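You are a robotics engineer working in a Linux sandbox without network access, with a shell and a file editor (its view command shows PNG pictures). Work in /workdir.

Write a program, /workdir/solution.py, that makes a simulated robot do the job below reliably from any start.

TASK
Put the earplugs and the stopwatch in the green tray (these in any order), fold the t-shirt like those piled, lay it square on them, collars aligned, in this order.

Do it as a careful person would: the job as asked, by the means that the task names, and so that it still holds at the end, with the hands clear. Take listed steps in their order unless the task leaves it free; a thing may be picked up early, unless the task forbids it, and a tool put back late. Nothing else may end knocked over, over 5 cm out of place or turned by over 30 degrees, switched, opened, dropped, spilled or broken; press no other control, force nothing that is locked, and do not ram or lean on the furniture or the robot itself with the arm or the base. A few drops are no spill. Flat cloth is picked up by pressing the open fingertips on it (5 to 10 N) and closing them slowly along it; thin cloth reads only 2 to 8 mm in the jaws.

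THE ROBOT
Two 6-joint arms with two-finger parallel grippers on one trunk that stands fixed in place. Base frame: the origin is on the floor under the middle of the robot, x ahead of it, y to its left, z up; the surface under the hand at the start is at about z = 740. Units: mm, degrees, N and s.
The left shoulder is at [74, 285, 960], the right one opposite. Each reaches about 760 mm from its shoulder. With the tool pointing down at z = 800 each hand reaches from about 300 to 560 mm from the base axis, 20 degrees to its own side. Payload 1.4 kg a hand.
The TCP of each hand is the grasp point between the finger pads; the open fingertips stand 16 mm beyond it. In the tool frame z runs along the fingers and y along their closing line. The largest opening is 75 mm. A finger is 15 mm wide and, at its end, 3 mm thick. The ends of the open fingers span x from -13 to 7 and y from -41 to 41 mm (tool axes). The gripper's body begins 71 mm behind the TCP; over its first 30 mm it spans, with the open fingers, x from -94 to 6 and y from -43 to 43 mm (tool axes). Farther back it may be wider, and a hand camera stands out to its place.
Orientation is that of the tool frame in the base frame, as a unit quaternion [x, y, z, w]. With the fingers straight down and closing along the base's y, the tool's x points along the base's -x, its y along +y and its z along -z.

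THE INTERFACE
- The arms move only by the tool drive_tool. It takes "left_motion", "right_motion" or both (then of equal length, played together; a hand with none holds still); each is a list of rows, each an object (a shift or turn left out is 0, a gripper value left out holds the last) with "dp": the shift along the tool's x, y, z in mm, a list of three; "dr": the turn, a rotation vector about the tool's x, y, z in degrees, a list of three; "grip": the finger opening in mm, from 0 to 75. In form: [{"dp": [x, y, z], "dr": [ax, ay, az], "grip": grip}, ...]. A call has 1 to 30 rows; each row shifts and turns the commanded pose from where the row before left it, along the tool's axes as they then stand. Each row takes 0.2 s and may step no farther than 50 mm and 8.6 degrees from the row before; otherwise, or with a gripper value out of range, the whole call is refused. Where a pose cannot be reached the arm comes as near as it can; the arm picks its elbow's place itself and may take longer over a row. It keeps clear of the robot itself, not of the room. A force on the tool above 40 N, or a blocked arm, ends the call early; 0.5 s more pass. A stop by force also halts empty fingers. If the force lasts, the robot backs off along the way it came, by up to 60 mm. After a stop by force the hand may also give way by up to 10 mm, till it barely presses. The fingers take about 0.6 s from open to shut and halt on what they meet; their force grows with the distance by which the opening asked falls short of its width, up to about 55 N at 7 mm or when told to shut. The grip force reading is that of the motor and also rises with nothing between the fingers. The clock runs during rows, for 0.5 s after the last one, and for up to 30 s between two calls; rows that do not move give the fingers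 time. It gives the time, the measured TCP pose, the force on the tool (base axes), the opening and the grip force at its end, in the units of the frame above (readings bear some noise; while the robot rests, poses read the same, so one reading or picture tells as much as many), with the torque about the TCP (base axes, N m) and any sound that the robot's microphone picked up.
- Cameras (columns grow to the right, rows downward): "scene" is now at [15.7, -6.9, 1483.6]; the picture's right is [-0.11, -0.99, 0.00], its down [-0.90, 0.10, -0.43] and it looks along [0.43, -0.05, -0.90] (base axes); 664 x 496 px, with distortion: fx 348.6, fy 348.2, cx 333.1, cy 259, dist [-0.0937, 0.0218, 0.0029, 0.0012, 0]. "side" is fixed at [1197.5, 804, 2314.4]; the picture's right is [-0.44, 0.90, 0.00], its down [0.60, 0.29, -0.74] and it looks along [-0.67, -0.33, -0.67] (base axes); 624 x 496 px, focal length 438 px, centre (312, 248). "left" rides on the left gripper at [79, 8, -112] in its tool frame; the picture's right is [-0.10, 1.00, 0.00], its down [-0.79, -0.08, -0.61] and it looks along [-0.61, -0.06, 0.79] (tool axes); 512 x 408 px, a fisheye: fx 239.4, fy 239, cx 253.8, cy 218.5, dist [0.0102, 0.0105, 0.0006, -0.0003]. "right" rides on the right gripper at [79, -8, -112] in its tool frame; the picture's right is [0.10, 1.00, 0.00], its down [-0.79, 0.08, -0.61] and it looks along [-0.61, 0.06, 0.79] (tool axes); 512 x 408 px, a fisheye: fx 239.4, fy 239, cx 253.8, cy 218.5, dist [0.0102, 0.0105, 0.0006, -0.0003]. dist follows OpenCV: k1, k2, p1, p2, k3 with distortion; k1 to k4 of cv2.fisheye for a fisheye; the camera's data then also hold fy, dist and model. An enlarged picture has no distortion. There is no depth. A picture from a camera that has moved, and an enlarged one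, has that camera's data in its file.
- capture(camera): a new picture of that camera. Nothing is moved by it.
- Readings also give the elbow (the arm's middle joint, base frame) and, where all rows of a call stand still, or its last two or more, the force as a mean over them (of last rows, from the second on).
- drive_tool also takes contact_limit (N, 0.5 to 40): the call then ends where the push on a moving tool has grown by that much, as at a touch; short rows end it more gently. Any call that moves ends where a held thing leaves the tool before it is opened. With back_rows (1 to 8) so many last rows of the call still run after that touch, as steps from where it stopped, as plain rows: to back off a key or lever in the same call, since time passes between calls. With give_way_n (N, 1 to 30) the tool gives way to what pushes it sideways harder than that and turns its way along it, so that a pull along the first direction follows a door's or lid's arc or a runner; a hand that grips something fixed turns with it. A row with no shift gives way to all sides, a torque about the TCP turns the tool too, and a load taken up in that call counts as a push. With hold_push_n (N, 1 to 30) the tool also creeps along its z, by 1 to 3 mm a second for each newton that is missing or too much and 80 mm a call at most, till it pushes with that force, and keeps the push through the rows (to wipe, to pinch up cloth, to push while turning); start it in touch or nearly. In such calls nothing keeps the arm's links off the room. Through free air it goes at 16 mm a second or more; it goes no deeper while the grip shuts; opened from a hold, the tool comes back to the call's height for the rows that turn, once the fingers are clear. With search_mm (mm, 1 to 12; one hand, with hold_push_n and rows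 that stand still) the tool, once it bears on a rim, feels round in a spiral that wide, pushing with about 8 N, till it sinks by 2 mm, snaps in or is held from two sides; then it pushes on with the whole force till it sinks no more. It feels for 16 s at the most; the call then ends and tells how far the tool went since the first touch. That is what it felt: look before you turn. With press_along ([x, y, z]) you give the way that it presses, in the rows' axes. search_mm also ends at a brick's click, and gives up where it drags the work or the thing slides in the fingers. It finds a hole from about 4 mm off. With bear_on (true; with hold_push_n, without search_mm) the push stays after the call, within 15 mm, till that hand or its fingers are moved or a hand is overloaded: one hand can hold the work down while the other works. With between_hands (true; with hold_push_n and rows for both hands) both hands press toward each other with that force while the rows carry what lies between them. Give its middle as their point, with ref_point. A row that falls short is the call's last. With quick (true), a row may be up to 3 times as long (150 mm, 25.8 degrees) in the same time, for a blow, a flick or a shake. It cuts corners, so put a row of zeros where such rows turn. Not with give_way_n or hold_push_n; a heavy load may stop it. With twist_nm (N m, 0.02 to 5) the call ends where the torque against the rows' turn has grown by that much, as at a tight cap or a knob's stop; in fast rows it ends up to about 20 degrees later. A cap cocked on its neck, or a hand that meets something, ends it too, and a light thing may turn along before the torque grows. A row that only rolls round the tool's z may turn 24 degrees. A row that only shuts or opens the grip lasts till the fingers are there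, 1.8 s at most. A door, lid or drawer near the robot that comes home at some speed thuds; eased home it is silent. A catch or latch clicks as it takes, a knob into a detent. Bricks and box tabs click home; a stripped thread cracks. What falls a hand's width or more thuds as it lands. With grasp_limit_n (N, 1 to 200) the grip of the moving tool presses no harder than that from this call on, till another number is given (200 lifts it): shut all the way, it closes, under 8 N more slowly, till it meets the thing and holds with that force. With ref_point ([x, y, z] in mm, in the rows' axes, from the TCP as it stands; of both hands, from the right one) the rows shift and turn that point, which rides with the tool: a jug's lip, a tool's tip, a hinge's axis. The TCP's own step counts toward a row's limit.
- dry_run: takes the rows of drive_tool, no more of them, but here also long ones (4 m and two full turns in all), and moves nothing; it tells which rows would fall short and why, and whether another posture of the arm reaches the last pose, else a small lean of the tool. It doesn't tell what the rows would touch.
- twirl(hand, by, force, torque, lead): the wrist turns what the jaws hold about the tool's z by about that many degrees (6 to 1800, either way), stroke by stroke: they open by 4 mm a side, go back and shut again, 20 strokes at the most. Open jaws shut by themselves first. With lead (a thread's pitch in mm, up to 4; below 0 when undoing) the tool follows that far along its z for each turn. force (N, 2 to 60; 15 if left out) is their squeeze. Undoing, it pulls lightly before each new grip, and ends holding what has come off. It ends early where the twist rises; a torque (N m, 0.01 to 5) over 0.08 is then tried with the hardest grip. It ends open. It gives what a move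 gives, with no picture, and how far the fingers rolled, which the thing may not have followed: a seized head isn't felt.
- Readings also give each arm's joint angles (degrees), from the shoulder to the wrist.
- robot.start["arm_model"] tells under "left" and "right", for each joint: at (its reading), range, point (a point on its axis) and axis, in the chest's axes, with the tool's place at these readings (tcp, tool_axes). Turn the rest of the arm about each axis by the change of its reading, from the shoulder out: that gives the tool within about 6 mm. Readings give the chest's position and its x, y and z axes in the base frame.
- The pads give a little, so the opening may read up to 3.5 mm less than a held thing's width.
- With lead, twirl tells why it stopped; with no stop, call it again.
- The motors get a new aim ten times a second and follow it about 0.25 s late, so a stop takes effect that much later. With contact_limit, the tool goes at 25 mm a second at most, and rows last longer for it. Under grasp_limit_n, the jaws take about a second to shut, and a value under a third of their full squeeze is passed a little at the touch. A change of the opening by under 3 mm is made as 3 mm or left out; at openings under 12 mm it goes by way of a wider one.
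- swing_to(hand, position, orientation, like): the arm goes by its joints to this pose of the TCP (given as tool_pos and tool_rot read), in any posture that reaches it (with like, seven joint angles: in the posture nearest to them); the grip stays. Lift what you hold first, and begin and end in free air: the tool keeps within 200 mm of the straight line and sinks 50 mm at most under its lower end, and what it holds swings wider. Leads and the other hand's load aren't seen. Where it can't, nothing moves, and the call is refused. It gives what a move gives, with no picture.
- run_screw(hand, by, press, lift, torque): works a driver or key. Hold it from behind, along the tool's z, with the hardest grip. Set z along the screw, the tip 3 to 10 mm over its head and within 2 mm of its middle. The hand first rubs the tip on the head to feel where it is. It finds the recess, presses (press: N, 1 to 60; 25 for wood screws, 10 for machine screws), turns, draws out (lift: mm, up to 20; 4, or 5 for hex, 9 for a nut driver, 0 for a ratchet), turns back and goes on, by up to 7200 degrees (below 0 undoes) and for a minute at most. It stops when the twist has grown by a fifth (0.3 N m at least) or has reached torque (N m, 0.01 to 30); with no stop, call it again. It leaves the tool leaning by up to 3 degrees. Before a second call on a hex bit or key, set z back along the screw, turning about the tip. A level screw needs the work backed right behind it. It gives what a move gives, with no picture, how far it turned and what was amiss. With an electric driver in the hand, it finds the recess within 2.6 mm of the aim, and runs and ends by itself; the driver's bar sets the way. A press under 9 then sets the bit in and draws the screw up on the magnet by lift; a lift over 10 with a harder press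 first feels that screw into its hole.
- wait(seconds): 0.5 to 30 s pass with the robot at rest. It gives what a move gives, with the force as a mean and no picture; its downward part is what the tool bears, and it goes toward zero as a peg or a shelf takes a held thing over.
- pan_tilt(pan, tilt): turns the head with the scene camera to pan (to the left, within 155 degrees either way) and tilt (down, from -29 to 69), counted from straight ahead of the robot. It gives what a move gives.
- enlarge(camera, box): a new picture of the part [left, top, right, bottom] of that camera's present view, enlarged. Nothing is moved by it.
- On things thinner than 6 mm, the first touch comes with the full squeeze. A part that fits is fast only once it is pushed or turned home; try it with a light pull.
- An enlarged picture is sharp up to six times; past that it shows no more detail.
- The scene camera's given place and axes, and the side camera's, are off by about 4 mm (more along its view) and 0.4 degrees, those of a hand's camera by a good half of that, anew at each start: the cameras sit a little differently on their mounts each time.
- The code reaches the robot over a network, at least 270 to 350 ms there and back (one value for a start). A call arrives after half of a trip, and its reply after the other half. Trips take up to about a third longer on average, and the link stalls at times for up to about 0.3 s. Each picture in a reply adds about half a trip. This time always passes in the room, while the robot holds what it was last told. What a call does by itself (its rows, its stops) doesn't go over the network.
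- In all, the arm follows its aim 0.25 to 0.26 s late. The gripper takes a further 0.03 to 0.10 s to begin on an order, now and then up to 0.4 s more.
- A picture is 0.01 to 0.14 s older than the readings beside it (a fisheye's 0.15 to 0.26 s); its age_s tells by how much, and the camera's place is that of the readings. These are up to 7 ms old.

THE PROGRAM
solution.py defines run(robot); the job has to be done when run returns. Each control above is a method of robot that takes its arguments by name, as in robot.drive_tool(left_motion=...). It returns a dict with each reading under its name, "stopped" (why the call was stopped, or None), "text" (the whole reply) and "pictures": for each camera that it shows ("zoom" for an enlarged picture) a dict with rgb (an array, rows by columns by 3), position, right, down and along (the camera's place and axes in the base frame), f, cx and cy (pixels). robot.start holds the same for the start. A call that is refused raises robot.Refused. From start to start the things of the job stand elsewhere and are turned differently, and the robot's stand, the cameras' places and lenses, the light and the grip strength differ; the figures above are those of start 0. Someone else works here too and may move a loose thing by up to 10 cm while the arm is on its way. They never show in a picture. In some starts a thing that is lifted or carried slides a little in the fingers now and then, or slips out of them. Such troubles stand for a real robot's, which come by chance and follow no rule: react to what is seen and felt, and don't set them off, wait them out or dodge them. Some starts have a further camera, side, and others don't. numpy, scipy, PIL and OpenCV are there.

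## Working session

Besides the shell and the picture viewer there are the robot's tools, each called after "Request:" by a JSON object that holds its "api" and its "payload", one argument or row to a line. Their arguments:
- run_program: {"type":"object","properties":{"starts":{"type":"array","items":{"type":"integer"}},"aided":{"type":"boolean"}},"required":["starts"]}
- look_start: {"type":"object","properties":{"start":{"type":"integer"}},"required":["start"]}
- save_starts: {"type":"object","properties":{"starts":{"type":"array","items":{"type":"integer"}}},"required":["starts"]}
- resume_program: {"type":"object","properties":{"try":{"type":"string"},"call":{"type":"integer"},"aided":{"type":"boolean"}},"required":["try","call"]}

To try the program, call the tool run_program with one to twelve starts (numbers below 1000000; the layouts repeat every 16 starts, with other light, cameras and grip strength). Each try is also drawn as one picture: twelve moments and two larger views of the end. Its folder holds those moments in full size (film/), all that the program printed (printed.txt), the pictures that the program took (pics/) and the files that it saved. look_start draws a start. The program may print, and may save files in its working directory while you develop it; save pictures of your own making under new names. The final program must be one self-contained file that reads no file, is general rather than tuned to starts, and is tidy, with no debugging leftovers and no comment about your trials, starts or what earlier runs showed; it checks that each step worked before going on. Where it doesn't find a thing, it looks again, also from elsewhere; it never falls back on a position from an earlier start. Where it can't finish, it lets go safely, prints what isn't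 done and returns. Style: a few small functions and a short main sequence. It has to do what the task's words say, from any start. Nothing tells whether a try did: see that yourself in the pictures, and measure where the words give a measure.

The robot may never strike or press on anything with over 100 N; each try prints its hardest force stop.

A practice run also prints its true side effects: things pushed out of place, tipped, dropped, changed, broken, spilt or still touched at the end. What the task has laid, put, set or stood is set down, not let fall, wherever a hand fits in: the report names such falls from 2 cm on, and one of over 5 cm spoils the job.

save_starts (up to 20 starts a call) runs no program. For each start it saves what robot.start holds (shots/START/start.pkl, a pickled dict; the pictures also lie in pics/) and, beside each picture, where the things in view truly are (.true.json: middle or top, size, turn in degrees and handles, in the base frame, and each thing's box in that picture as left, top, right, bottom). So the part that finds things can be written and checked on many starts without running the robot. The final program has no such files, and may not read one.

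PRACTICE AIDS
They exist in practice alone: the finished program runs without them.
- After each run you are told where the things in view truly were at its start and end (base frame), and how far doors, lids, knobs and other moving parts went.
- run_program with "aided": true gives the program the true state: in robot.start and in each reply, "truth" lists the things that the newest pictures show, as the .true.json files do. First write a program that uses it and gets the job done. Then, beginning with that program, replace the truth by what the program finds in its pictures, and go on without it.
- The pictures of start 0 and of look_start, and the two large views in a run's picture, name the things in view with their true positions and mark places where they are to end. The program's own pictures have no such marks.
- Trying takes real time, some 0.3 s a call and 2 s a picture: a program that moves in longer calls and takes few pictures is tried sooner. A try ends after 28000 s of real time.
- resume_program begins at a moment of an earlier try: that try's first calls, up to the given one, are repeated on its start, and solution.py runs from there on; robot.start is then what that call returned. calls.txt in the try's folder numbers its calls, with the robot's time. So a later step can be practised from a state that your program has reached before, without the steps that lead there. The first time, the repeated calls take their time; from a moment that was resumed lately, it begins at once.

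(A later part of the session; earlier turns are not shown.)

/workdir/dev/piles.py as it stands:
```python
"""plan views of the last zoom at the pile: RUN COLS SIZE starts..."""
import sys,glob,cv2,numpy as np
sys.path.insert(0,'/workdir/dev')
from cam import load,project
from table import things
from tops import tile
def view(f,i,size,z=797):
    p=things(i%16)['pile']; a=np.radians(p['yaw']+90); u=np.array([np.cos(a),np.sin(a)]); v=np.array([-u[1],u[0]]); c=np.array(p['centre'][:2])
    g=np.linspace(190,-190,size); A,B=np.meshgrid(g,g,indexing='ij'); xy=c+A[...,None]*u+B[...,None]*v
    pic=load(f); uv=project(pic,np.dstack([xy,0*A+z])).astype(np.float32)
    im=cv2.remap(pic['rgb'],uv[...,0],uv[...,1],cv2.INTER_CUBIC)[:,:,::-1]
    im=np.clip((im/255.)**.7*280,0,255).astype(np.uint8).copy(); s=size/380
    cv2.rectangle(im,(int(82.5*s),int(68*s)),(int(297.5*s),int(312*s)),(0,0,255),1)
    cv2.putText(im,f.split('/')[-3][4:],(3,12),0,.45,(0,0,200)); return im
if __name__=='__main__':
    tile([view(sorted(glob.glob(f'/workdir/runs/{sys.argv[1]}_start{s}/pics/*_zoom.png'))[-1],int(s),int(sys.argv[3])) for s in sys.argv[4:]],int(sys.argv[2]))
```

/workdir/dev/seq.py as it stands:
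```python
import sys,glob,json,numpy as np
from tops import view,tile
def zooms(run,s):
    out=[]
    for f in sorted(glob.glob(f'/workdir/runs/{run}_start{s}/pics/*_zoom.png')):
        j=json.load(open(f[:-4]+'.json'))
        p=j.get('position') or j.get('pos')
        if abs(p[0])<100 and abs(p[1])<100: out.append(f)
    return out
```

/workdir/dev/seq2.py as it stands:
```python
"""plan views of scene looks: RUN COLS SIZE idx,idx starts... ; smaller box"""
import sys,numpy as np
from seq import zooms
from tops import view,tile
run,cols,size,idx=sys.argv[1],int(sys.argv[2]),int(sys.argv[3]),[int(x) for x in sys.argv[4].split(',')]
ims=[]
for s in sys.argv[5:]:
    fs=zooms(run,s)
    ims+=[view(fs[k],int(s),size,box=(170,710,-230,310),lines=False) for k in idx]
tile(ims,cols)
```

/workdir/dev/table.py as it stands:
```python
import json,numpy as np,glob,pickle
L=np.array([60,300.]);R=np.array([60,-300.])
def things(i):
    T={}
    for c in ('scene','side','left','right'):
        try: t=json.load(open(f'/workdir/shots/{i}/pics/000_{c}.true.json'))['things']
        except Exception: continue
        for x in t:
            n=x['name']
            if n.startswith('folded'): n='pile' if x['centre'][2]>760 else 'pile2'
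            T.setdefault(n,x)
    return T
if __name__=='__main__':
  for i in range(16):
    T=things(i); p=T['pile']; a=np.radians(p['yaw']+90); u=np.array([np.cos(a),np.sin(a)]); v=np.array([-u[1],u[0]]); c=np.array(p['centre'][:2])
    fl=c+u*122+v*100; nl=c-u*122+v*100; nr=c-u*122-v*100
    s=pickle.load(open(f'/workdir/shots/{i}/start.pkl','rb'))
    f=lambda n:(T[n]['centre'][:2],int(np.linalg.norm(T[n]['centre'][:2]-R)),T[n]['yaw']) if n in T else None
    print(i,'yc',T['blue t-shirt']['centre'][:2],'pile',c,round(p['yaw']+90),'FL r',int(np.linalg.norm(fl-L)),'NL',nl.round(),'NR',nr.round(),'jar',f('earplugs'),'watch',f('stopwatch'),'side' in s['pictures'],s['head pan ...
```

Request:
{"api": "run_program", "payload": {
  "starts": [0,4,9,2,7,3,13,12,6,5,15,11],
  "aided": true
}}

```text
start 0: the program ran to its end; ended at 179 s after 73 calls; force stops 0; side effects: none; picture: runs/017_start0/film.png
truly, at the start (base frame, mm): earplugs middle [576.0, -532.0, 762.0], turned -110.0 degrees; odds tray top [505.0, 320.0, 744.0], turned 0.0 degrees; stopwatch middle [500.0, -392.0, 750.0], turned 13.0 degrees; blue t-shirt middle [444.0, -70.0, 742.0], its own corners (two of the hem, then the upper outer ends) [[191.0, -261.0, 742.0], [178.0, 103.0, 742.0], [561.0, 209.0, 743.0], [580.0, -340.0, 743.0]], the middle of its top edge [668.0, -62.0, 742.0], 100% lying open; folded blue t-shirt middle [303.0, -453.0, 771.0], turned -89.0 degrees; folded blue t-shirt middle [312.0, -460.0, 750.0], turned -91.0 degrees; green tray middle [505.0, 320.0, 757.0], turned 0.0 degrees
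truly, at the end (base frame, mm): earplugs middle [576.0, -532.0, 762.0], turned -110.0 degrees; odds tray top [505.0, 320.0, 744.0], turned 0.0 degrees; stopwatch middle [500.0, -392.0, 750.0], turned 13.0 degrees; blue t-shirt middle [282.0, -416.0, 799.0], its own corners (two of the hem, then the upper outer ends) [[397.0, -403.0, 785.0], [400.0, -492.0, 798.0], [269.0, -409.0, 799.0], [241.0, -415.0, 802.0]], the middle of its top edge [329.0, -430.0, 789.0], 23% lying open; folded blue t-shirt middle [303.0, -453.0, 771.0], turned -89.0 degrees; folded blue t-shirt middle [312.0, -460.0, 750.0], turned -91.0 degrees; green tray middle [505.0, 320.0, 757.0], turned 0.0 degrees
True du=12 late=62 slack=0 iron=24
gap 3.7 
line 106 -3 gap 3.0 
line 93 -3 strip 189 1.2 1.1 top 684 gap 2.8 2.5 hem 299 191 -6 
packet 357 -88 178 264 208 0.91 span 189 ap 88 78 67 gap 6.4 4.8 ap 80 70 60 gap 6.4 6.2 z 239 274 254 over y104 l66 t-15 5.1 | y90 l42 t70 4.8 | 
packet 433 14 -97 242 200 0.88 span 165 REG 0.48 REG 0.46 ap 65 57 45 gap 6.9 7.4 apart 0 33 z 232 223 220 over y-99 l82 t-105 6.4 | y-2 l13 t21 6.2 | end l y-15 l70 t-57 -6 -8 18 6.4 |

start 4: the program ran to its end; ended at 160 s after 64 calls; force stops 0; side effects: none; picture: runs/017_start4/film.png
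truly, at the start (base frame, mm): earplugs middle [573.0, -492.0, 762.0], turned 88.0 degrees; odds tray top [505.0, 370.0, 744.0], turned 0.0 degrees; stopwatch middle [549.0, -407.0, 750.0], turned 6.0 degrees; blue t-shirt middle [444.0, -20.0, 742.0], its own corners (two of the hem, then the upper outer ends) [[191.0, -211.0, 742.0], [178.0, 153.0, 742.0], [561.0, 259.0, 743.0], [580.0, -290.0, 743.0]], the middle of its top edge [668.0, -12.0, 742.0], 100% lying open; folded blue t-shirt middle [306.0, -377.0, 771.0], turned -85.0 degrees; folded blue t-shirt middle [320.0, -381.0, 750.0], turned -87.0 degrees
truly, at the end (base frame, mm): earplugs middle [573.0, -492.0, 762.0], turned 88.0 degrees; odds tray top [505.0, 370.0, 744.0], turned 0.0 degrees; stopwatch middle [549.0, -407.0, 750.0], turned 6.0 degrees; blue t-shirt middle [282.0, -380.0, 795.0], its own corners (two of the hem, then the upper outer ends) [[406.0, -285.0, 791.0], [417.0, -442.0, 788.0], [281.0, -351.0, 791.0], [265.0, -393.0, 786.0]], the middle of its top edge [382.0, -377.0, 787.0], 28% lying open; folded blue t-shirt middle [306.0, -375.0, 771.0], turned -84.0 degrees; folded blue t-shirt middle [320.0, -378.0, 750.0], turned -87.0 degrees; green tray middle [505.0, 370.0, 757.0], turned 0.0 degrees; plug-on coil middle [162.0, -960.0, 753.0], turned -90.0 degrees; plug-on coil middle [162.0, -1015.0, 753.0], turned -82.0 degrees
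False du=12 late=62 slack=0 iron=24
gap 2.7 
line 99 3 gap 2.0 
line 94 13 strip 196 1.3 3.9 top 687 gap 2.0 2.7 hem 290 208 4 end l y-107 l28 t-103 5 -1 2 1.9 | 
packet 378 -24 0 249 208 0.99 REG 0.38 gap 5.6 
packet 353 -36 -12 246 209 0.95 span 213 REG 0.56 ap 103 89 78 gap 7.7 8.3 z 262 267 246 over y-14 l54 t-104 7.1 | y2 l15 t25 8.2 |

start 9: the program ran to its end; ended at 173 s after 73 calls; force stops 1, the hardest at 48 N; side effects: lab tee is still touched; picture: runs/017_start9/film.png
truly, at the start (base frame, mm): earplugs middle [708.0, -242.0, 762.0], turned -101.0 degrees; odds tray top [505.0, 470.0, 744.0], turned 0.0 degrees; stopwatch middle [533.0, -452.0, 750.0], turned 119.0 degrees; blue t-shirt middle [444.0, 80.0, 742.0], its own corners (two of the hem, then the upper outer ends) [[191.0, -111.0, 742.0], [178.0, 253.0, 742.0], [561.0, 359.0, 743.0], [580.0, -190.0, 743.0]], the middle of its top edge [668.0, 88.0, 742.0], 100% lying open; folded blue t-shirt middle [307.0, -261.0, 771.0], turned -84.0 degrees; folded blue t-shirt middle [321.0, -264.0, 750.0], turned -87.0 degrees; plug-on coil middle [162.0, -860.0, 753.0], turned -90.0 degrees
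truly, at the end (base frame, mm): earplugs middle [708.0, -242.0, 762.0], turned -101.0 degrees; odds tray top [505.0, 470.0, 744.0], turned 0.0 degrees; stopwatch middle [533.0, -452.0, 750.0], turned 119.0 degrees; blue t-shirt middle [276.0, -243.0, 807.0], its own corners (two of the hem, then the upper outer ends) [[386.0, -309.0, 791.0], [187.0, -296.0, 776.0], [301.0, -255.0, 812.0], [275.0, -245.0, 786.0]], the middle of its top edge [322.0, -338.0, 784.0], 20% lying open; green tray middle [505.0, 470.0, 757.0], turned 0.0 degrees; plug-on coil middle [162.0, -860.0, 753.0], turned -90.0 degrees; plug-on coil middle [162.0, -915.0, 753.0], turned -82.0 degrees; folded blue t-shirt middle [307.0, -261.0, 771.0], turned -84.0 degrees; folded blue t-shirt middle [321.0, -264.0, 750.0], turned -87.0 degrees; plug-on coil middle [162.0, -973.0, 753.0], turned -96.0 degrees
True du=7 late=62 slack=0 iron=24
gap 2.1 
line 95 10 gap 2.1 end r y18 l43 t32 1 0 7 1.9 | 
line 92 7 strip 190 0.1 3.0 top 679 gap 2.9 4.4 hem 289 203 3 
packet 339 62 175 233 208 0.98 span 206 REG 0.4 STOP press None ["righthed as far as the arm can: row 6 (row 6: the arm would meet the robot's body; short by 5.0 mm and 1.0 degrees)"]
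STOP press None ["righted as far as the arm can: row 2 (row 2: the arm would meet the robot's body; short by 11.0 mm and 0.0 degrees)"]
STOP press None ["righthed as far as the arm can: row 1 (row 1: the arm would meet the robot's body; short by 9.0 mm and 1.0 degrees)"]
STOP press stopped in row 2 (left hand): the force on the tool passed its limit at 48 N (the readings are from after the stop); the commanded pose is now the measured one ["righted as far as the arm can: row 1 (row 1: the arm would meet the robot's body; short by 15.0 mm and 1.0 degrees)"]
ap 90 79 68 gap 8.6 6.9 STOP lift None ['rightar as the arm can: row 10 (row 10: joint 4 at its end (1 is at the shoulder); short by 9.0 mm and 0.0 degrees)']
z 213 228 205 over y89 l39 t-22 8.2 | y89 l33 t70 6.3 | end l y65 l44 t-23 -21 10 -11 8.2 | end r y101 l3 t-165 -26 -21 -4 6.3 | 
STOP away None ["left ed as far as the arm can: row 5 (row 5: the arm would meet the robot's body; short by 12.0 mm and 2.0 degrees)"]
STOP away None ["left ed as far as the arm can: row 1 (row 1: the arm would meet the robot's body; short by 17.0 mm and 1.0 degrees)"]
packet 445 51 -44 220 223 0.94 span 215 REG 0.36 ap 126 114 105 gap 9.9 8.6 z 229 12 194 over y3 l37 t-69 8.4 | y6 l19 t63 6.9 | end l y4 l50 t-54 -20 -6 6 8.4 | end r y5 l36 t56 -12 15 2 6.7 |

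start 2: the program ran to its end; ended at 171 s after 70 calls; force stops 0; side effects: none; picture: runs/017_start2/film.png
truly, at the start (base frame, mm): earplugs middle [679.0, -493.0, 762.0], turned -138.0 degrees; odds tray top [505.0, 320.0, 744.0], turned 0.0 degrees; stopwatch middle [545.0, -482.0, 750.0], turned -63.0 degrees; blue t-shirt middle [444.0, -70.0, 742.0], its own corners (two of the hem, then the upper outer ends) [[191.0, -261.0, 742.0], [178.0, 103.0, 742.0], [561.0, 209.0, 743.0], [580.0, -340.0, 743.0]], the middle of its top edge [668.0, -62.0, 742.0], 100% lying open; folded blue t-shirt middle [316.0, -426.0, 771.0], turned -98.0 degrees; folded blue t-shirt middle [325.0, -442.0, 750.0], turned -101.0 degrees
truly, at the end (base frame, mm): earplugs middle [679.0, -493.0, 762.0], turned -138.0 degrees; odds tray top [505.0, 320.0, 744.0], turned 0.0 degrees; stopwatch middle [545.0, -482.0, 750.0], turned -63.0 degrees; blue t-shirt middle [307.0, -415.0, 795.0], its own corners (two of the hem, then the upper outer ends) [[416.0, -362.0, 792.0], [408.0, -511.0, 791.0], [331.0, -376.0, 806.0], [331.0, -428.0, 787.0]], the middle of its top edge [425.0, -412.0, 790.0], 26% lying open; folded blue t-shirt middle [317.0, -420.0, 771.0], turned -96.0 degrees; folded blue t-shirt middle [325.0, -435.0, 750.0], turned -99.0 degrees; green tray middle [505.0, 320.0, 757.0], turned 0.0 degrees
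False du=7 late=62 slack=8 iron=24
gap 2.7 
line 97 20 gap 2.0 
line 98 10 strip 201 -2.0 2.5 top 680 gap 0.0 2.4 gap 1.7 2.0 hem 285 219 4 end l y-109 l35 t-99 0 6 -3 1.7 | 
packet 387 -69 -1 237 226 0.95 REG 0.54 gap 6.1 
packet 313 -95 -26 230 224 0.91 span 227 ap 116 99 89 gap 8.2 8.8 z 232 240 214 over y-25 l55 t-95 7.8 | y-10 l16 t36 8.5 |

start 7: the program ran to its end; ended at 204 s after 85 calls; force stops 1, the hardest at 40 N; side effects: none; picture: runs/017_start7/film.png
truly, at the start (base frame, mm): earplugs middle [561.0, -399.0, 762.0], turned 136.0 degrees; odds tray top [505.0, 370.0, 744.0], turned 0.0 degrees; stopwatch middle [697.0, -322.0, 750.0], turned 90.0 degrees; blue t-shirt middle [444.0, -20.0, 742.0], its own corners (two of the hem, then the upper outer ends) [[191.0, -211.0, 742.0], [178.0, 153.0, 742.0], [561.0, 259.0, 743.0], [580.0, -290.0, 743.0]], the middle of its top edge [668.0, -12.0, 742.0], 100% lying open; folded blue t-shirt middle [303.0, -379.0, 771.0], turned -80.0 degrees; folded blue t-shirt middle [316.0, -377.0, 750.0], turned -82.0 degrees
truly, at the end (base frame, mm): earplugs middle [561.0, -399.0, 762.0], turned 136.0 degrees; odds tray top [505.0, 370.0, 744.0], turned 0.0 degrees; stopwatch middle [697.0, -322.0, 750.0], turned 90.0 degrees; blue t-shirt middle [279.0, -360.0, 801.0], its own corners (two of the hem, then the upper outer ends) [[239.0, -445.0, 783.0], [380.0, -441.0, 794.0], [263.0, -397.0, 788.0], [289.0, -317.0, 782.0]], the middle of its top edge [414.0, -361.0, 783.0], 26% lying open; folded blue t-shirt middle [303.0, -378.0, 771.0], turned -80.0 degrees; folded blue t-shirt middle [316.0, -377.0, 750.0], turned -82.0 degrees; green tray middle [505.0, 370.0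, 757.0], turned 0.0 degrees; plug-on coil middle [162.0, -960.0, 753.0], turned -90.0 degrees
True du=12 late=80 slack=8 iron=24
gap 3.3 
line 103 6 gap 3.0 
line 101 34 gap 0.0 gap 1.9 end r y2 l10 t168 1 1 1 1.9 | 
strip 194 -1.6 0.9 top 680 gap 3.0 2.2 hem 290 201 -9 
packet 382 -43 173 236 218 0.95 span 222 ap 110 93 82 gap 9.2 5.9 z 85 232 221 over y81 l38 t-8 8.9 | y88 l39 t68 5.5 | 
packet 416 20 -82 225 238 0.88 span 226 REG 0.3 STOP press stopped in row 4 (right hand): the force on the tool passed its limit at 40 N (the readings are from after the stop); the commanded pose is now the measured one []
ap 107 92 83 gap 5.2 9.2 z 0 210 180 over y3 l58 t-108 4.8 | y7 l14 t49 8.5 |

start 3: the program ran to its end; ended at 157 s after 64 calls; force stops 0; side effects: none; picture: runs/017_start3/film.png
truly, at the start (base frame, mm): earplugs middle [624.0, -451.0, 762.0], turned -145.0 degrees; odds tray top [505.0, 470.0, 744.0], turned 0.0 degrees; stopwatch middle [536.0, -267.0, 750.0], turned 127.0 degrees; blue t-shirt middle [444.0, 80.0, 742.0], its own corners (two of the hem, then the upper outer ends) [[191.0, -111.0, 742.0], [178.0, 253.0, 742.0], [561.0, 359.0, 743.0], [580.0, -190.0, 743.0]], the middle of its top edge [668.0, 88.0, 742.0], 100% lying open; folded blue t-shirt middle [308.0, -247.0, 771.0], turned -92.0 degrees; folded blue t-shirt middle [317.0, -258.0, 750.0], turned -95.0 degrees; plug-on coil middle [162.0, -860.0, 753.0], turned -90.0 degrees
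truly, at the end (base frame, mm): earplugs middle [624.0, -451.0, 762.0], turned -145.0 degrees; odds tray top [505.0, 470.0, 744.0], turned 0.0 degrees; stopwatch middle [536.0, -267.0, 750.0], turned 127.0 degrees; blue t-shirt middle [289.0, -245.0, 797.0], its own corners (two of the hem, then the upper outer ends) [[406.0, -172.0, 789.0], [394.0, -324.0, 789.0], [301.0, -213.0, 792.0], [291.0, -241.0, 786.0]], the middle of its top edge [400.0, -252.0, 788.0], 26% lying open; green tray middle [505.0, 470.0, 757.0], turned 0.0 degrees; plug-on coil middle [162.0, -860.0, 753.0], turned -90.0 degrees; plug-on coil middle [162.0, -915.0, 753.0], turned -82.0 degrees; plug-on coil middle [162.0, -973.0, 753.0], turned -96.0 degrees; folded blue t-shirt middle [309.0, -245.0, 771.0], turned -92.0 degrees; folded blue t-shirt middle [318.0, -255.0, 750.0], turned -94.0 degrees
False du=12 late=80 slack=8 iron=24
gap 2.7 
line 99 6 gap 2.7 
line 82 0 strip 183 0.7 1.6 top 676 gap 2.3 4.3 hem 292 189 5 
packet 397 72 -2 235 202 0.98 REG 0.52 gap 7.0 
packet 333 82 -10 227 203 0.93 span 204 REG 0.32 ap 99 88 78 gap 8.2 9.0 z 227 220 209 over y-2 l36 t-75 8.2 | y-2 l16 t55 7.8 | end r y-4 l33 t44 -13 4 -6 7.8 |

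start 13: the program ran to its end; ended at 173 s after 68 calls; force stops 0; side effects: none; picture: runs/017_start13/film.png
truly, at the start (base frame, mm): earplugs middle [772.0, -371.0, 762.0], turned 26.0 degrees; odds tray top [505.0, 320.0, 744.0], turned 0.0 degrees; stopwatch middle [550.0, -468.0, 750.0], turned -4.0 degrees; blue t-shirt middle [444.0, -70.0, 742.0], its own corners (two of the hem, then the upper outer ends) [[191.0, -261.0, 742.0], [178.0, 103.0, 742.0], [561.0, 209.0, 743.0], [580.0, -340.0, 743.0]], the middle of its top edge [668.0, -62.0, 742.0], 100% lying open; folded blue t-shirt middle [327.0, -453.0, 771.0], turned -91.0 degrees; folded blue t-shirt middle [336.0, -462.0, 750.0], turned -94.0 degrees; green tray middle [505.0, 320.0, 757.0], turned 0.0 degrees
truly, at the end (base frame, mm): earplugs middle [772.0, -371.0, 762.0], turned 26.0 degrees; odds tray top [505.0, 320.0, 744.0], turned 0.0 degrees; stopwatch middle [550.0, -468.0, 750.0], turned -4.0 degrees; blue t-shirt middle [309.0, -436.0, 797.0], its own corners (two of the hem, then the upper outer ends) [[403.0, -388.0, 787.0], [402.0, -519.0, 790.0], [320.0, -420.0, 795.0], [327.0, -471.0, 788.0]], the middle of its top edge [421.0, -444.0, 783.0], 25% lying open; folded blue t-shirt middle [327.0, -453.0, 771.0], turned -91.0 degrees; folded blue t-shirt middle [336.0, -462.0, 750.0], turned -94.0 degrees; green tray middle [505.0, 320.0, 757.0], turned 0.0 degrees; plug-on coil middle [162.0, -1010.0, 753.0], turned -90.0 degrees
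True du=7 late=80 slack=0 iron=40
gap 3.2 
line 102 5 gap 3.2 
line 90 3 strip 187 -0.4 2.0 top 678 gap 3.2 3.6 hem 288 198 -10 
packet 380 -84 -177 223 202 0.98 span 203 ap 106 96 85 gap 8.8 8.8 z 214 216 221 over y82 l40 t-9 8.0 | y91 l36 t71 7.6 | 
packet 434 3 -90 231 207 0.92 span 207 REG 0.15 REG 0.57 ap 96 87 76 gap 7.6 8.4 z 218 225 198 over y12 l74 t-104 6.8 | y-2 l14 t42 8.0 |

start 12: the program ran to its end; ended at 162 s after 65 calls; force stops 0; side effects: none; picture: runs/017_start12/film.png
truly, at the start (base frame, mm): earplugs middle [708.0, -354.0, 762.0], turned -62.0 degrees; odds tray top [505.0, 370.0, 744.0], turned 0.0 degrees; stopwatch middle [534.0, -364.0, 750.0], turned -90.0 degrees; blue t-shirt middle [444.0, -20.0, 742.0], its own corners (two of the hem, then the upper outer ends) [[191.0, -211.0, 742.0], [178.0, 153.0, 742.0], [561.0, 259.0, 743.0], [580.0, -290.0, 743.0]], the middle of its top edge [668.0, -12.0, 742.0], 100% lying open; folded blue t-shirt middle [297.0, -413.0, 771.0], turned -94.0 degrees; folded blue t-shirt middle [306.0, -425.0, 750.0], turned -96.0 degrees; green tray middle [505.0, 370.0, 757.0], turned 0.0 degrees
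truly, at the end (base frame, mm): earplugs middle [708.0, -354.0, 762.0], turned -62.0 degrees; odds tray top [505.0, 370.0, 744.0], turned 0.0 degrees; stopwatch middle [534.0, -364.0, 750.0], turned -90.0 degrees; blue t-shirt middle [286.0, -417.0, 796.0], its own corners (two of the hem, then the upper outer ends) [[394.0, -323.0, 795.0], [404.0, -476.0, 789.0], [315.0, -390.0, 798.0], [333.0, -434.0, 786.0]], the middle of its top edge [383.0, -400.0, 787.0], 26% lying open; folded blue t-shirt middle [300.0, -401.0, 771.0], turned -87.0 degrees; folded blue t-shirt middle [311.0, -406.0, 750.0], turned -90.0 degrees; green tray middle [505.0, 370.0, 757.0], turned 0.0 degrees; plug-on coil middle [162.0, -960.0, 753.0], turned -90.0 degrees
False du=7 late=80 slack=0 iron=40
gap 3.0 
line 109 -7 gap 3.0 
line 85 3 strip 186 0.8 2.1 top 681 gap 2.2 3.0 hem 308 189 -14 
packet 407 -24 1 237 213 0.95 REG 0.38 gap 5.9 
packet 354 -9 -6 232 212 0.92 span 216 ap 110 95 84 gap 8.1 8.9 z 231 230 219 over y-10 l58 t-103 6.7 | y-6 l14 t28 8.1 | end l y-8 l57 t-63 -10 -7 12 6.7 |

start 6: the program ran to its end; ended at 169 s after 67 calls; force stops 0; side effects: none; picture: runs/017_start6/film.png
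truly, at the start (base frame, mm): earplugs middle [702.0, -249.0, 762.0], turned -159.0 degrees; odds tray top [505.0, 470.0, 744.0], turned 0.0 degrees; stopwatch middle [543.0, -313.0, 750.0], turned -127.0 degrees; blue t-shirt middle [444.0, 80.0, 742.0], its own corners (two of the hem, then the upper outer ends) [[191.0, -111.0, 742.0], [178.0, 253.0, 742.0], [561.0, 359.0, 743.0], [580.0, -190.0, 743.0]], the middle of its top edge [668.0, 88.0, 742.0], 100% lying open; folded blue t-shirt middle [312.0, -266.0, 771.0], turned -88.0 degrees; folded blue t-shirt middle [322.0, -273.0, 750.0], turned -90.0 degrees
truly, at the end (base frame, mm): earplugs middle [702.0, -249.0, 762.0], turned -159.0 degrees; odds tray top [505.0, 470.0, 744.0], turned 0.0 degrees; stopwatch middle [543.0, -313.0, 750.0], turned -127.0 degrees; blue t-shirt middle [303.0, -253.0, 796.0], its own corners (two of the hem, then the upper outer ends) [[380.0, -361.0, 788.0], [206.0, -360.0, 782.0], [369.0, -264.0, 805.0], [297.0, -261.0, 786.0]], the middle of its top edge [341.0, -355.0, 798.0], 27% lying open; plug-on coil middle [162.0, -860.0, 753.0], turned -90.0 degrees; green tray middle [505.0, 470.0, 757.0], turned 0.0 degrees; plug-on coil middle [162.0, -915.0, 753.0], turned -82.0 degrees; plug-on coil middle [162.0, -973.0, 753.0], turned -96.0 degrees; folded blue t-shirt middle [312.0, -263.0, 771.0], turned -86.0 degrees; folded blue t-shirt middle [324.0, -268.0, 750.0], turned -89.0 degrees; plug-on coil middle [162.0, -1028.0, 753.0], turned -86.0 degrees
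True du=12 late=62 slack=0 iron=40
gap 3.0 
line 100 5 gap 2.7 
line 89 6 strip 184 -0.4 2.3 top 688 STOP close stopped in row 7 (right hand): the arm was blocked; the commanded pose is now the measured one []
gap 2.7 3.4 hem 281 192 2 
packet 336 61 165 243 216 0.93 span 207 ap 103 91 80 gap 8.7 8.0 z 240 243 245 over y83 l43 t-9 8.4 | y88 l36 t68 7.2 | 
STOP away None ["left ed as far as the arm can: row 6 (row 6: the arm would meet the robot's body; short by 28.0 mm and 1.0 degrees)"]
packet 501 109 -53 212 242 0.93 span 241 REG 0.59 ap 140 118 106 gap 10.3 8.7 z 238 41 248 over y-1 l35 t-72 9.9 | y2 l20 t53 8.0 |

start 5: the program ran to its end; ended at 179 s after 75 calls; force stops 0; side effects: none; picture: runs/017_start5/film.png
truly, at the start (base frame, mm): earplugs middle [577.0, -360.0, 762.0], turned -34.0 degrees; odds tray top [555.0, 370.0, 744.0], turned 0.0 degrees; stopwatch middle [571.0, -466.0, 750.0], turned -107.0 degrees; blue t-shirt middle [494.0, -20.0, 742.0], its own corners (two of the hem, then the upper outer ends) [[241.0, -211.0, 742.0], [228.0, 153.0, 742.0], [611.0, 259.0, 743.0], [630.0, -290.0, 743.0]], the middle of its top edge [718.0, -12.0, 742.0], 100% lying open; folded blue t-shirt middle [360.0, -378.0, 771.0], turned -95.0 degrees; folded blue t-shirt middle [369.0, -391.0, 750.0], turned -98.0 degrees
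truly, at the end (base frame, mm): earplugs middle [577.0, -360.0, 762.0], turned -34.0 degrees; odds tray top [555.0, 370.0, 744.0], turned 0.0 degrees; stopwatch middle [571.0, -466.0, 750.0], turned -107.0 degrees; blue t-shirt middle [340.0, -362.0, 796.0], its own corners (two of the hem, then the upper outer ends) [[453.0, -299.0, 789.0], [451.0, -454.0, 789.0], [349.0, -315.0, 810.0], [353.0, -375.0, 793.0]], the middle of its top edge [451.0, -380.0, 788.0], 26% lying open; folded blue t-shirt middle [361.0, -370.0, 771.0], turned -93.0 degrees; folded blue t-shirt middle [370.0, -382.0, 750.0], turned -96.0 degrees; plug-on coil middle [212.0, -960.0, 753.0], turned -90.0 degrees; green tray middle [555.0, 370.0, 757.0], turned 0.0 degrees; plug-on coil middle [212.0, -1015.0, 753.0], turned -82.0 degrees
False du=12 late=62 slack=8 iron=40
gap 2.1 2.3 
gap 3.1 
line 98 14 gap 2.3 
line 94 12 strip 195 -1.5 1.7 top 691 REG 0.56 STOP close stopped in row 7 (left hand): the arm was blocked; the commanded pose is now the measured one []
gap 3.4 1.9 hem 315 216 -4 end r y112 l22 t111 0 1 -1 1.9 | 
packet 420 -30 3 235 221 0.97 REG 0.5 gap 4.0 
packet 303 -91 -25 224 225 0.9 span 224 ap 113 96 86 gap 8.8 9.2 z 224 231 194 over y-5 l41 t-76 8.2 | y-7 l15 t47 9.0 | end r y-7 l32 t39 -12 1 -2 8.8 |

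start 15: the program ran to its end; ended at 193 s after 75 calls; force stops 0; side effects: none; picture: runs/017_start15/film.png
truly, at the start (base frame, mm): earplugs middle [689.0, -348.0, 762.0], turned 107.0 degrees; odds tray top [505.0, 470.0, 744.0], turned 0.0 degrees; stopwatch middle [464.0, -489.0, 750.0], turned 71.0 degrees; blue t-shirt middle [444.0, 80.0, 742.0], its own corners (two of the hem, then the upper outer ends) [[191.0, -111.0, 742.0], [178.0, 253.0, 742.0], [561.0, 359.0, 743.0], [580.0, -190.0, 743.0]], the middle of its top edge [668.0, 88.0, 742.0], 100% lying open; folded blue t-shirt middle [335.0, -284.0, 771.0], turned -107.0 degrees; folded blue t-shirt middle [341.0, -295.0, 750.0], turned -110.0 degrees; plug-on coil middle [162.0, -860.0, 753.0], turned -90.0 degrees; plug-on coil middle [162.0, -915.0, 753.0], turned -82.0 degrees
truly, at the end (base frame, mm): earplugs middle [689.0, -348.0, 762.0], turned 107.0 degrees; odds tray top [505.0, 470.0, 744.0], turned 0.0 degrees; stopwatch middle [464.0, -489.0, 750.0], turned 71.0 degrees; blue t-shirt middle [359.0, -306.0, 813.0], its own corners (two of the hem, then the upper outer ends) [[419.0, -262.0, 788.0], [389.0, -393.0, 853.0], [391.0, -268.0, 820.0], [370.0, -306.0, 809.0]], the middle of its top edge [356.0, -283.0, 783.0], 14% lying open; plug-on coil middle [162.0, -860.0, 753.0], turned -90.0 degrees; green tray middle [505.0, 470.0, 757.0], turned 0.0 degrees; plug-on coil middle [162.0, -915.0, 753.0], turned -82.0 degrees; folded blue t-shirt middle [335.0, -282.0, 771.0], turned -106.0 degrees; plug-on coil middle [162.0, -973.0, 753.0], turned -96.0 degrees; folded blue t-shirt middle [342.0, -294.0, 750.0], turned -109.0 degrees
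True du=7 late=62 slack=8 iron=40
gap 2.8 
line 95 17 gap 2.8 
line 85 5 strip 188 -1.0 2.0 top 683 REG 0.56 gap 4.4 2.8 hem 285 200 4 
packet 382 86 -180 238 207 0.98 span 207 ap 103 92 81 gap 8.3 9.0 z 232 243 215 over y80 l43 t-6 7.6 | y88 l36 t67 8.1 | 
STOP away None ["left ed as far as the arm can: row 6 (row 6: the arm would meet the robot's body; short by 22.0 mm and 1.0 degrees)"]
packet 486 69 -127 228 218 0.92 span 214 REG 0.17 ap 51 59 65 gap 8.3 4.8 ap 52 59 64 gap 6.9 6.2 apart 4 34 z 234 208 206 JUMP right 3 54 STOP carry None ['left oached as far as the arm can: row 3 (row 3: the arm would meet the other arm; short by 7.0 mm and 3.0 degrees)']
over y-16 l35 t-92 5.1 | y-19 l15 t32 4.6 | end r y-19 l33 t25 -20 -10 15 4.6 |

start 11: the program ran to its end; ended at 191 s after 75 calls; force stops 0; side effects: none; picture: runs/017_start11/film.png
truly, at the start (base frame, mm): earplugs middle [555.0, -331.0, 762.0], turned -1.0 degrees; odds tray top [555.0, 470.0, 744.0], turned 0.0 degrees; stopwatch middle [561.0, -462.0, 750.0], turned 17.0 degrees; blue t-shirt middle [494.0, 80.0, 742.0], its own corners (two of the hem, then the upper outer ends) [[241.0, -111.0, 742.0], [228.0, 253.0, 742.0], [611.0, 359.0, 743.0], [630.0, -190.0, 743.0]], the middle of its top edge [718.0, 88.0, 742.0], 100% lying open; folded blue t-shirt middle [347.0, -315.0, 771.0], turned -96.0 degrees; folded blue t-shirt middle [356.0, -328.0, 750.0], turned -98.0 degrees; plug-on coil middle [212.0, -860.0, 753.0], turned -90.0 degrees
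truly, at the end (base frame, mm): earplugs middle [555.0, -331.0, 762.0], turned -1.0 degrees; odds tray top [555.0, 470.0, 744.0], turned 0.0 degrees; stopwatch middle [561.0, -462.0, 750.0], turned 17.0 degrees; blue t-shirt middle [329.0, -315.0, 794.0], its own corners (two of the hem, then the upper outer ends) [[428.0, -231.0, 790.0], [439.0, -379.0, 790.0], [361.0, -269.0, 794.0], [379.0, -352.0, 786.0]], the middle of its top edge [400.0, -329.0, 801.0], 25% lying open; plug-on coil middle [212.0, -860.0, 753.0], turned -90.0 degrees; plug-on coil middle [212.0, -915.0, 753.0], turned -82.0 degrees; green tray middle [555.0, 470.0, 757.0], turned 0.0 degrees; folded blue t-shirt middle [348.0, -311.0, 771.0], turned -94.0 degrees; folded blue t-shirt middle [356.0, -323.0, 750.0], turned -97.0 degrees; plug-on coil middle [212.0, -973.0, 753.0], turned -96.0 degrees
False du=7 late=62 slack=8 iron=40
gap 7.3 2.5 
gap 3.1 
line 100 17 gap 2.8 
line 82 13 strip 181 2.7 4.9 top 689 SHORT right [663.  17. 742.] 4.7
SHORT right [663.  17. 742.] 4.7
REG 0.6 STOP close stopped in row 7 (right hand): the arm was blocked; the commanded pose is now the measured one []
gap 3.4 2.8 hem 289 204 16 
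packet 378 80 3 223 208 0.95 REG 0.57 gap 5.3 
packet 341 96 -2 225 212 0.89 span 215 ap 116 102 90 gap 11.5 8.1 z 232 216 216 over y-4 l34 t-79 10.9 | y-6 l15 t48 7.8 |
```

```bash
cd /workdir/dev; python piles.py 017 4 400 0 4 9 2 7 3 13 12 6 5 15 11; cp ../view/a.png ../view/p.png; python seq2.py 017 6 320 -3,-2 0 4 9 2 7 3 13 12 6 5 15 11
```

```text
(no output)
```

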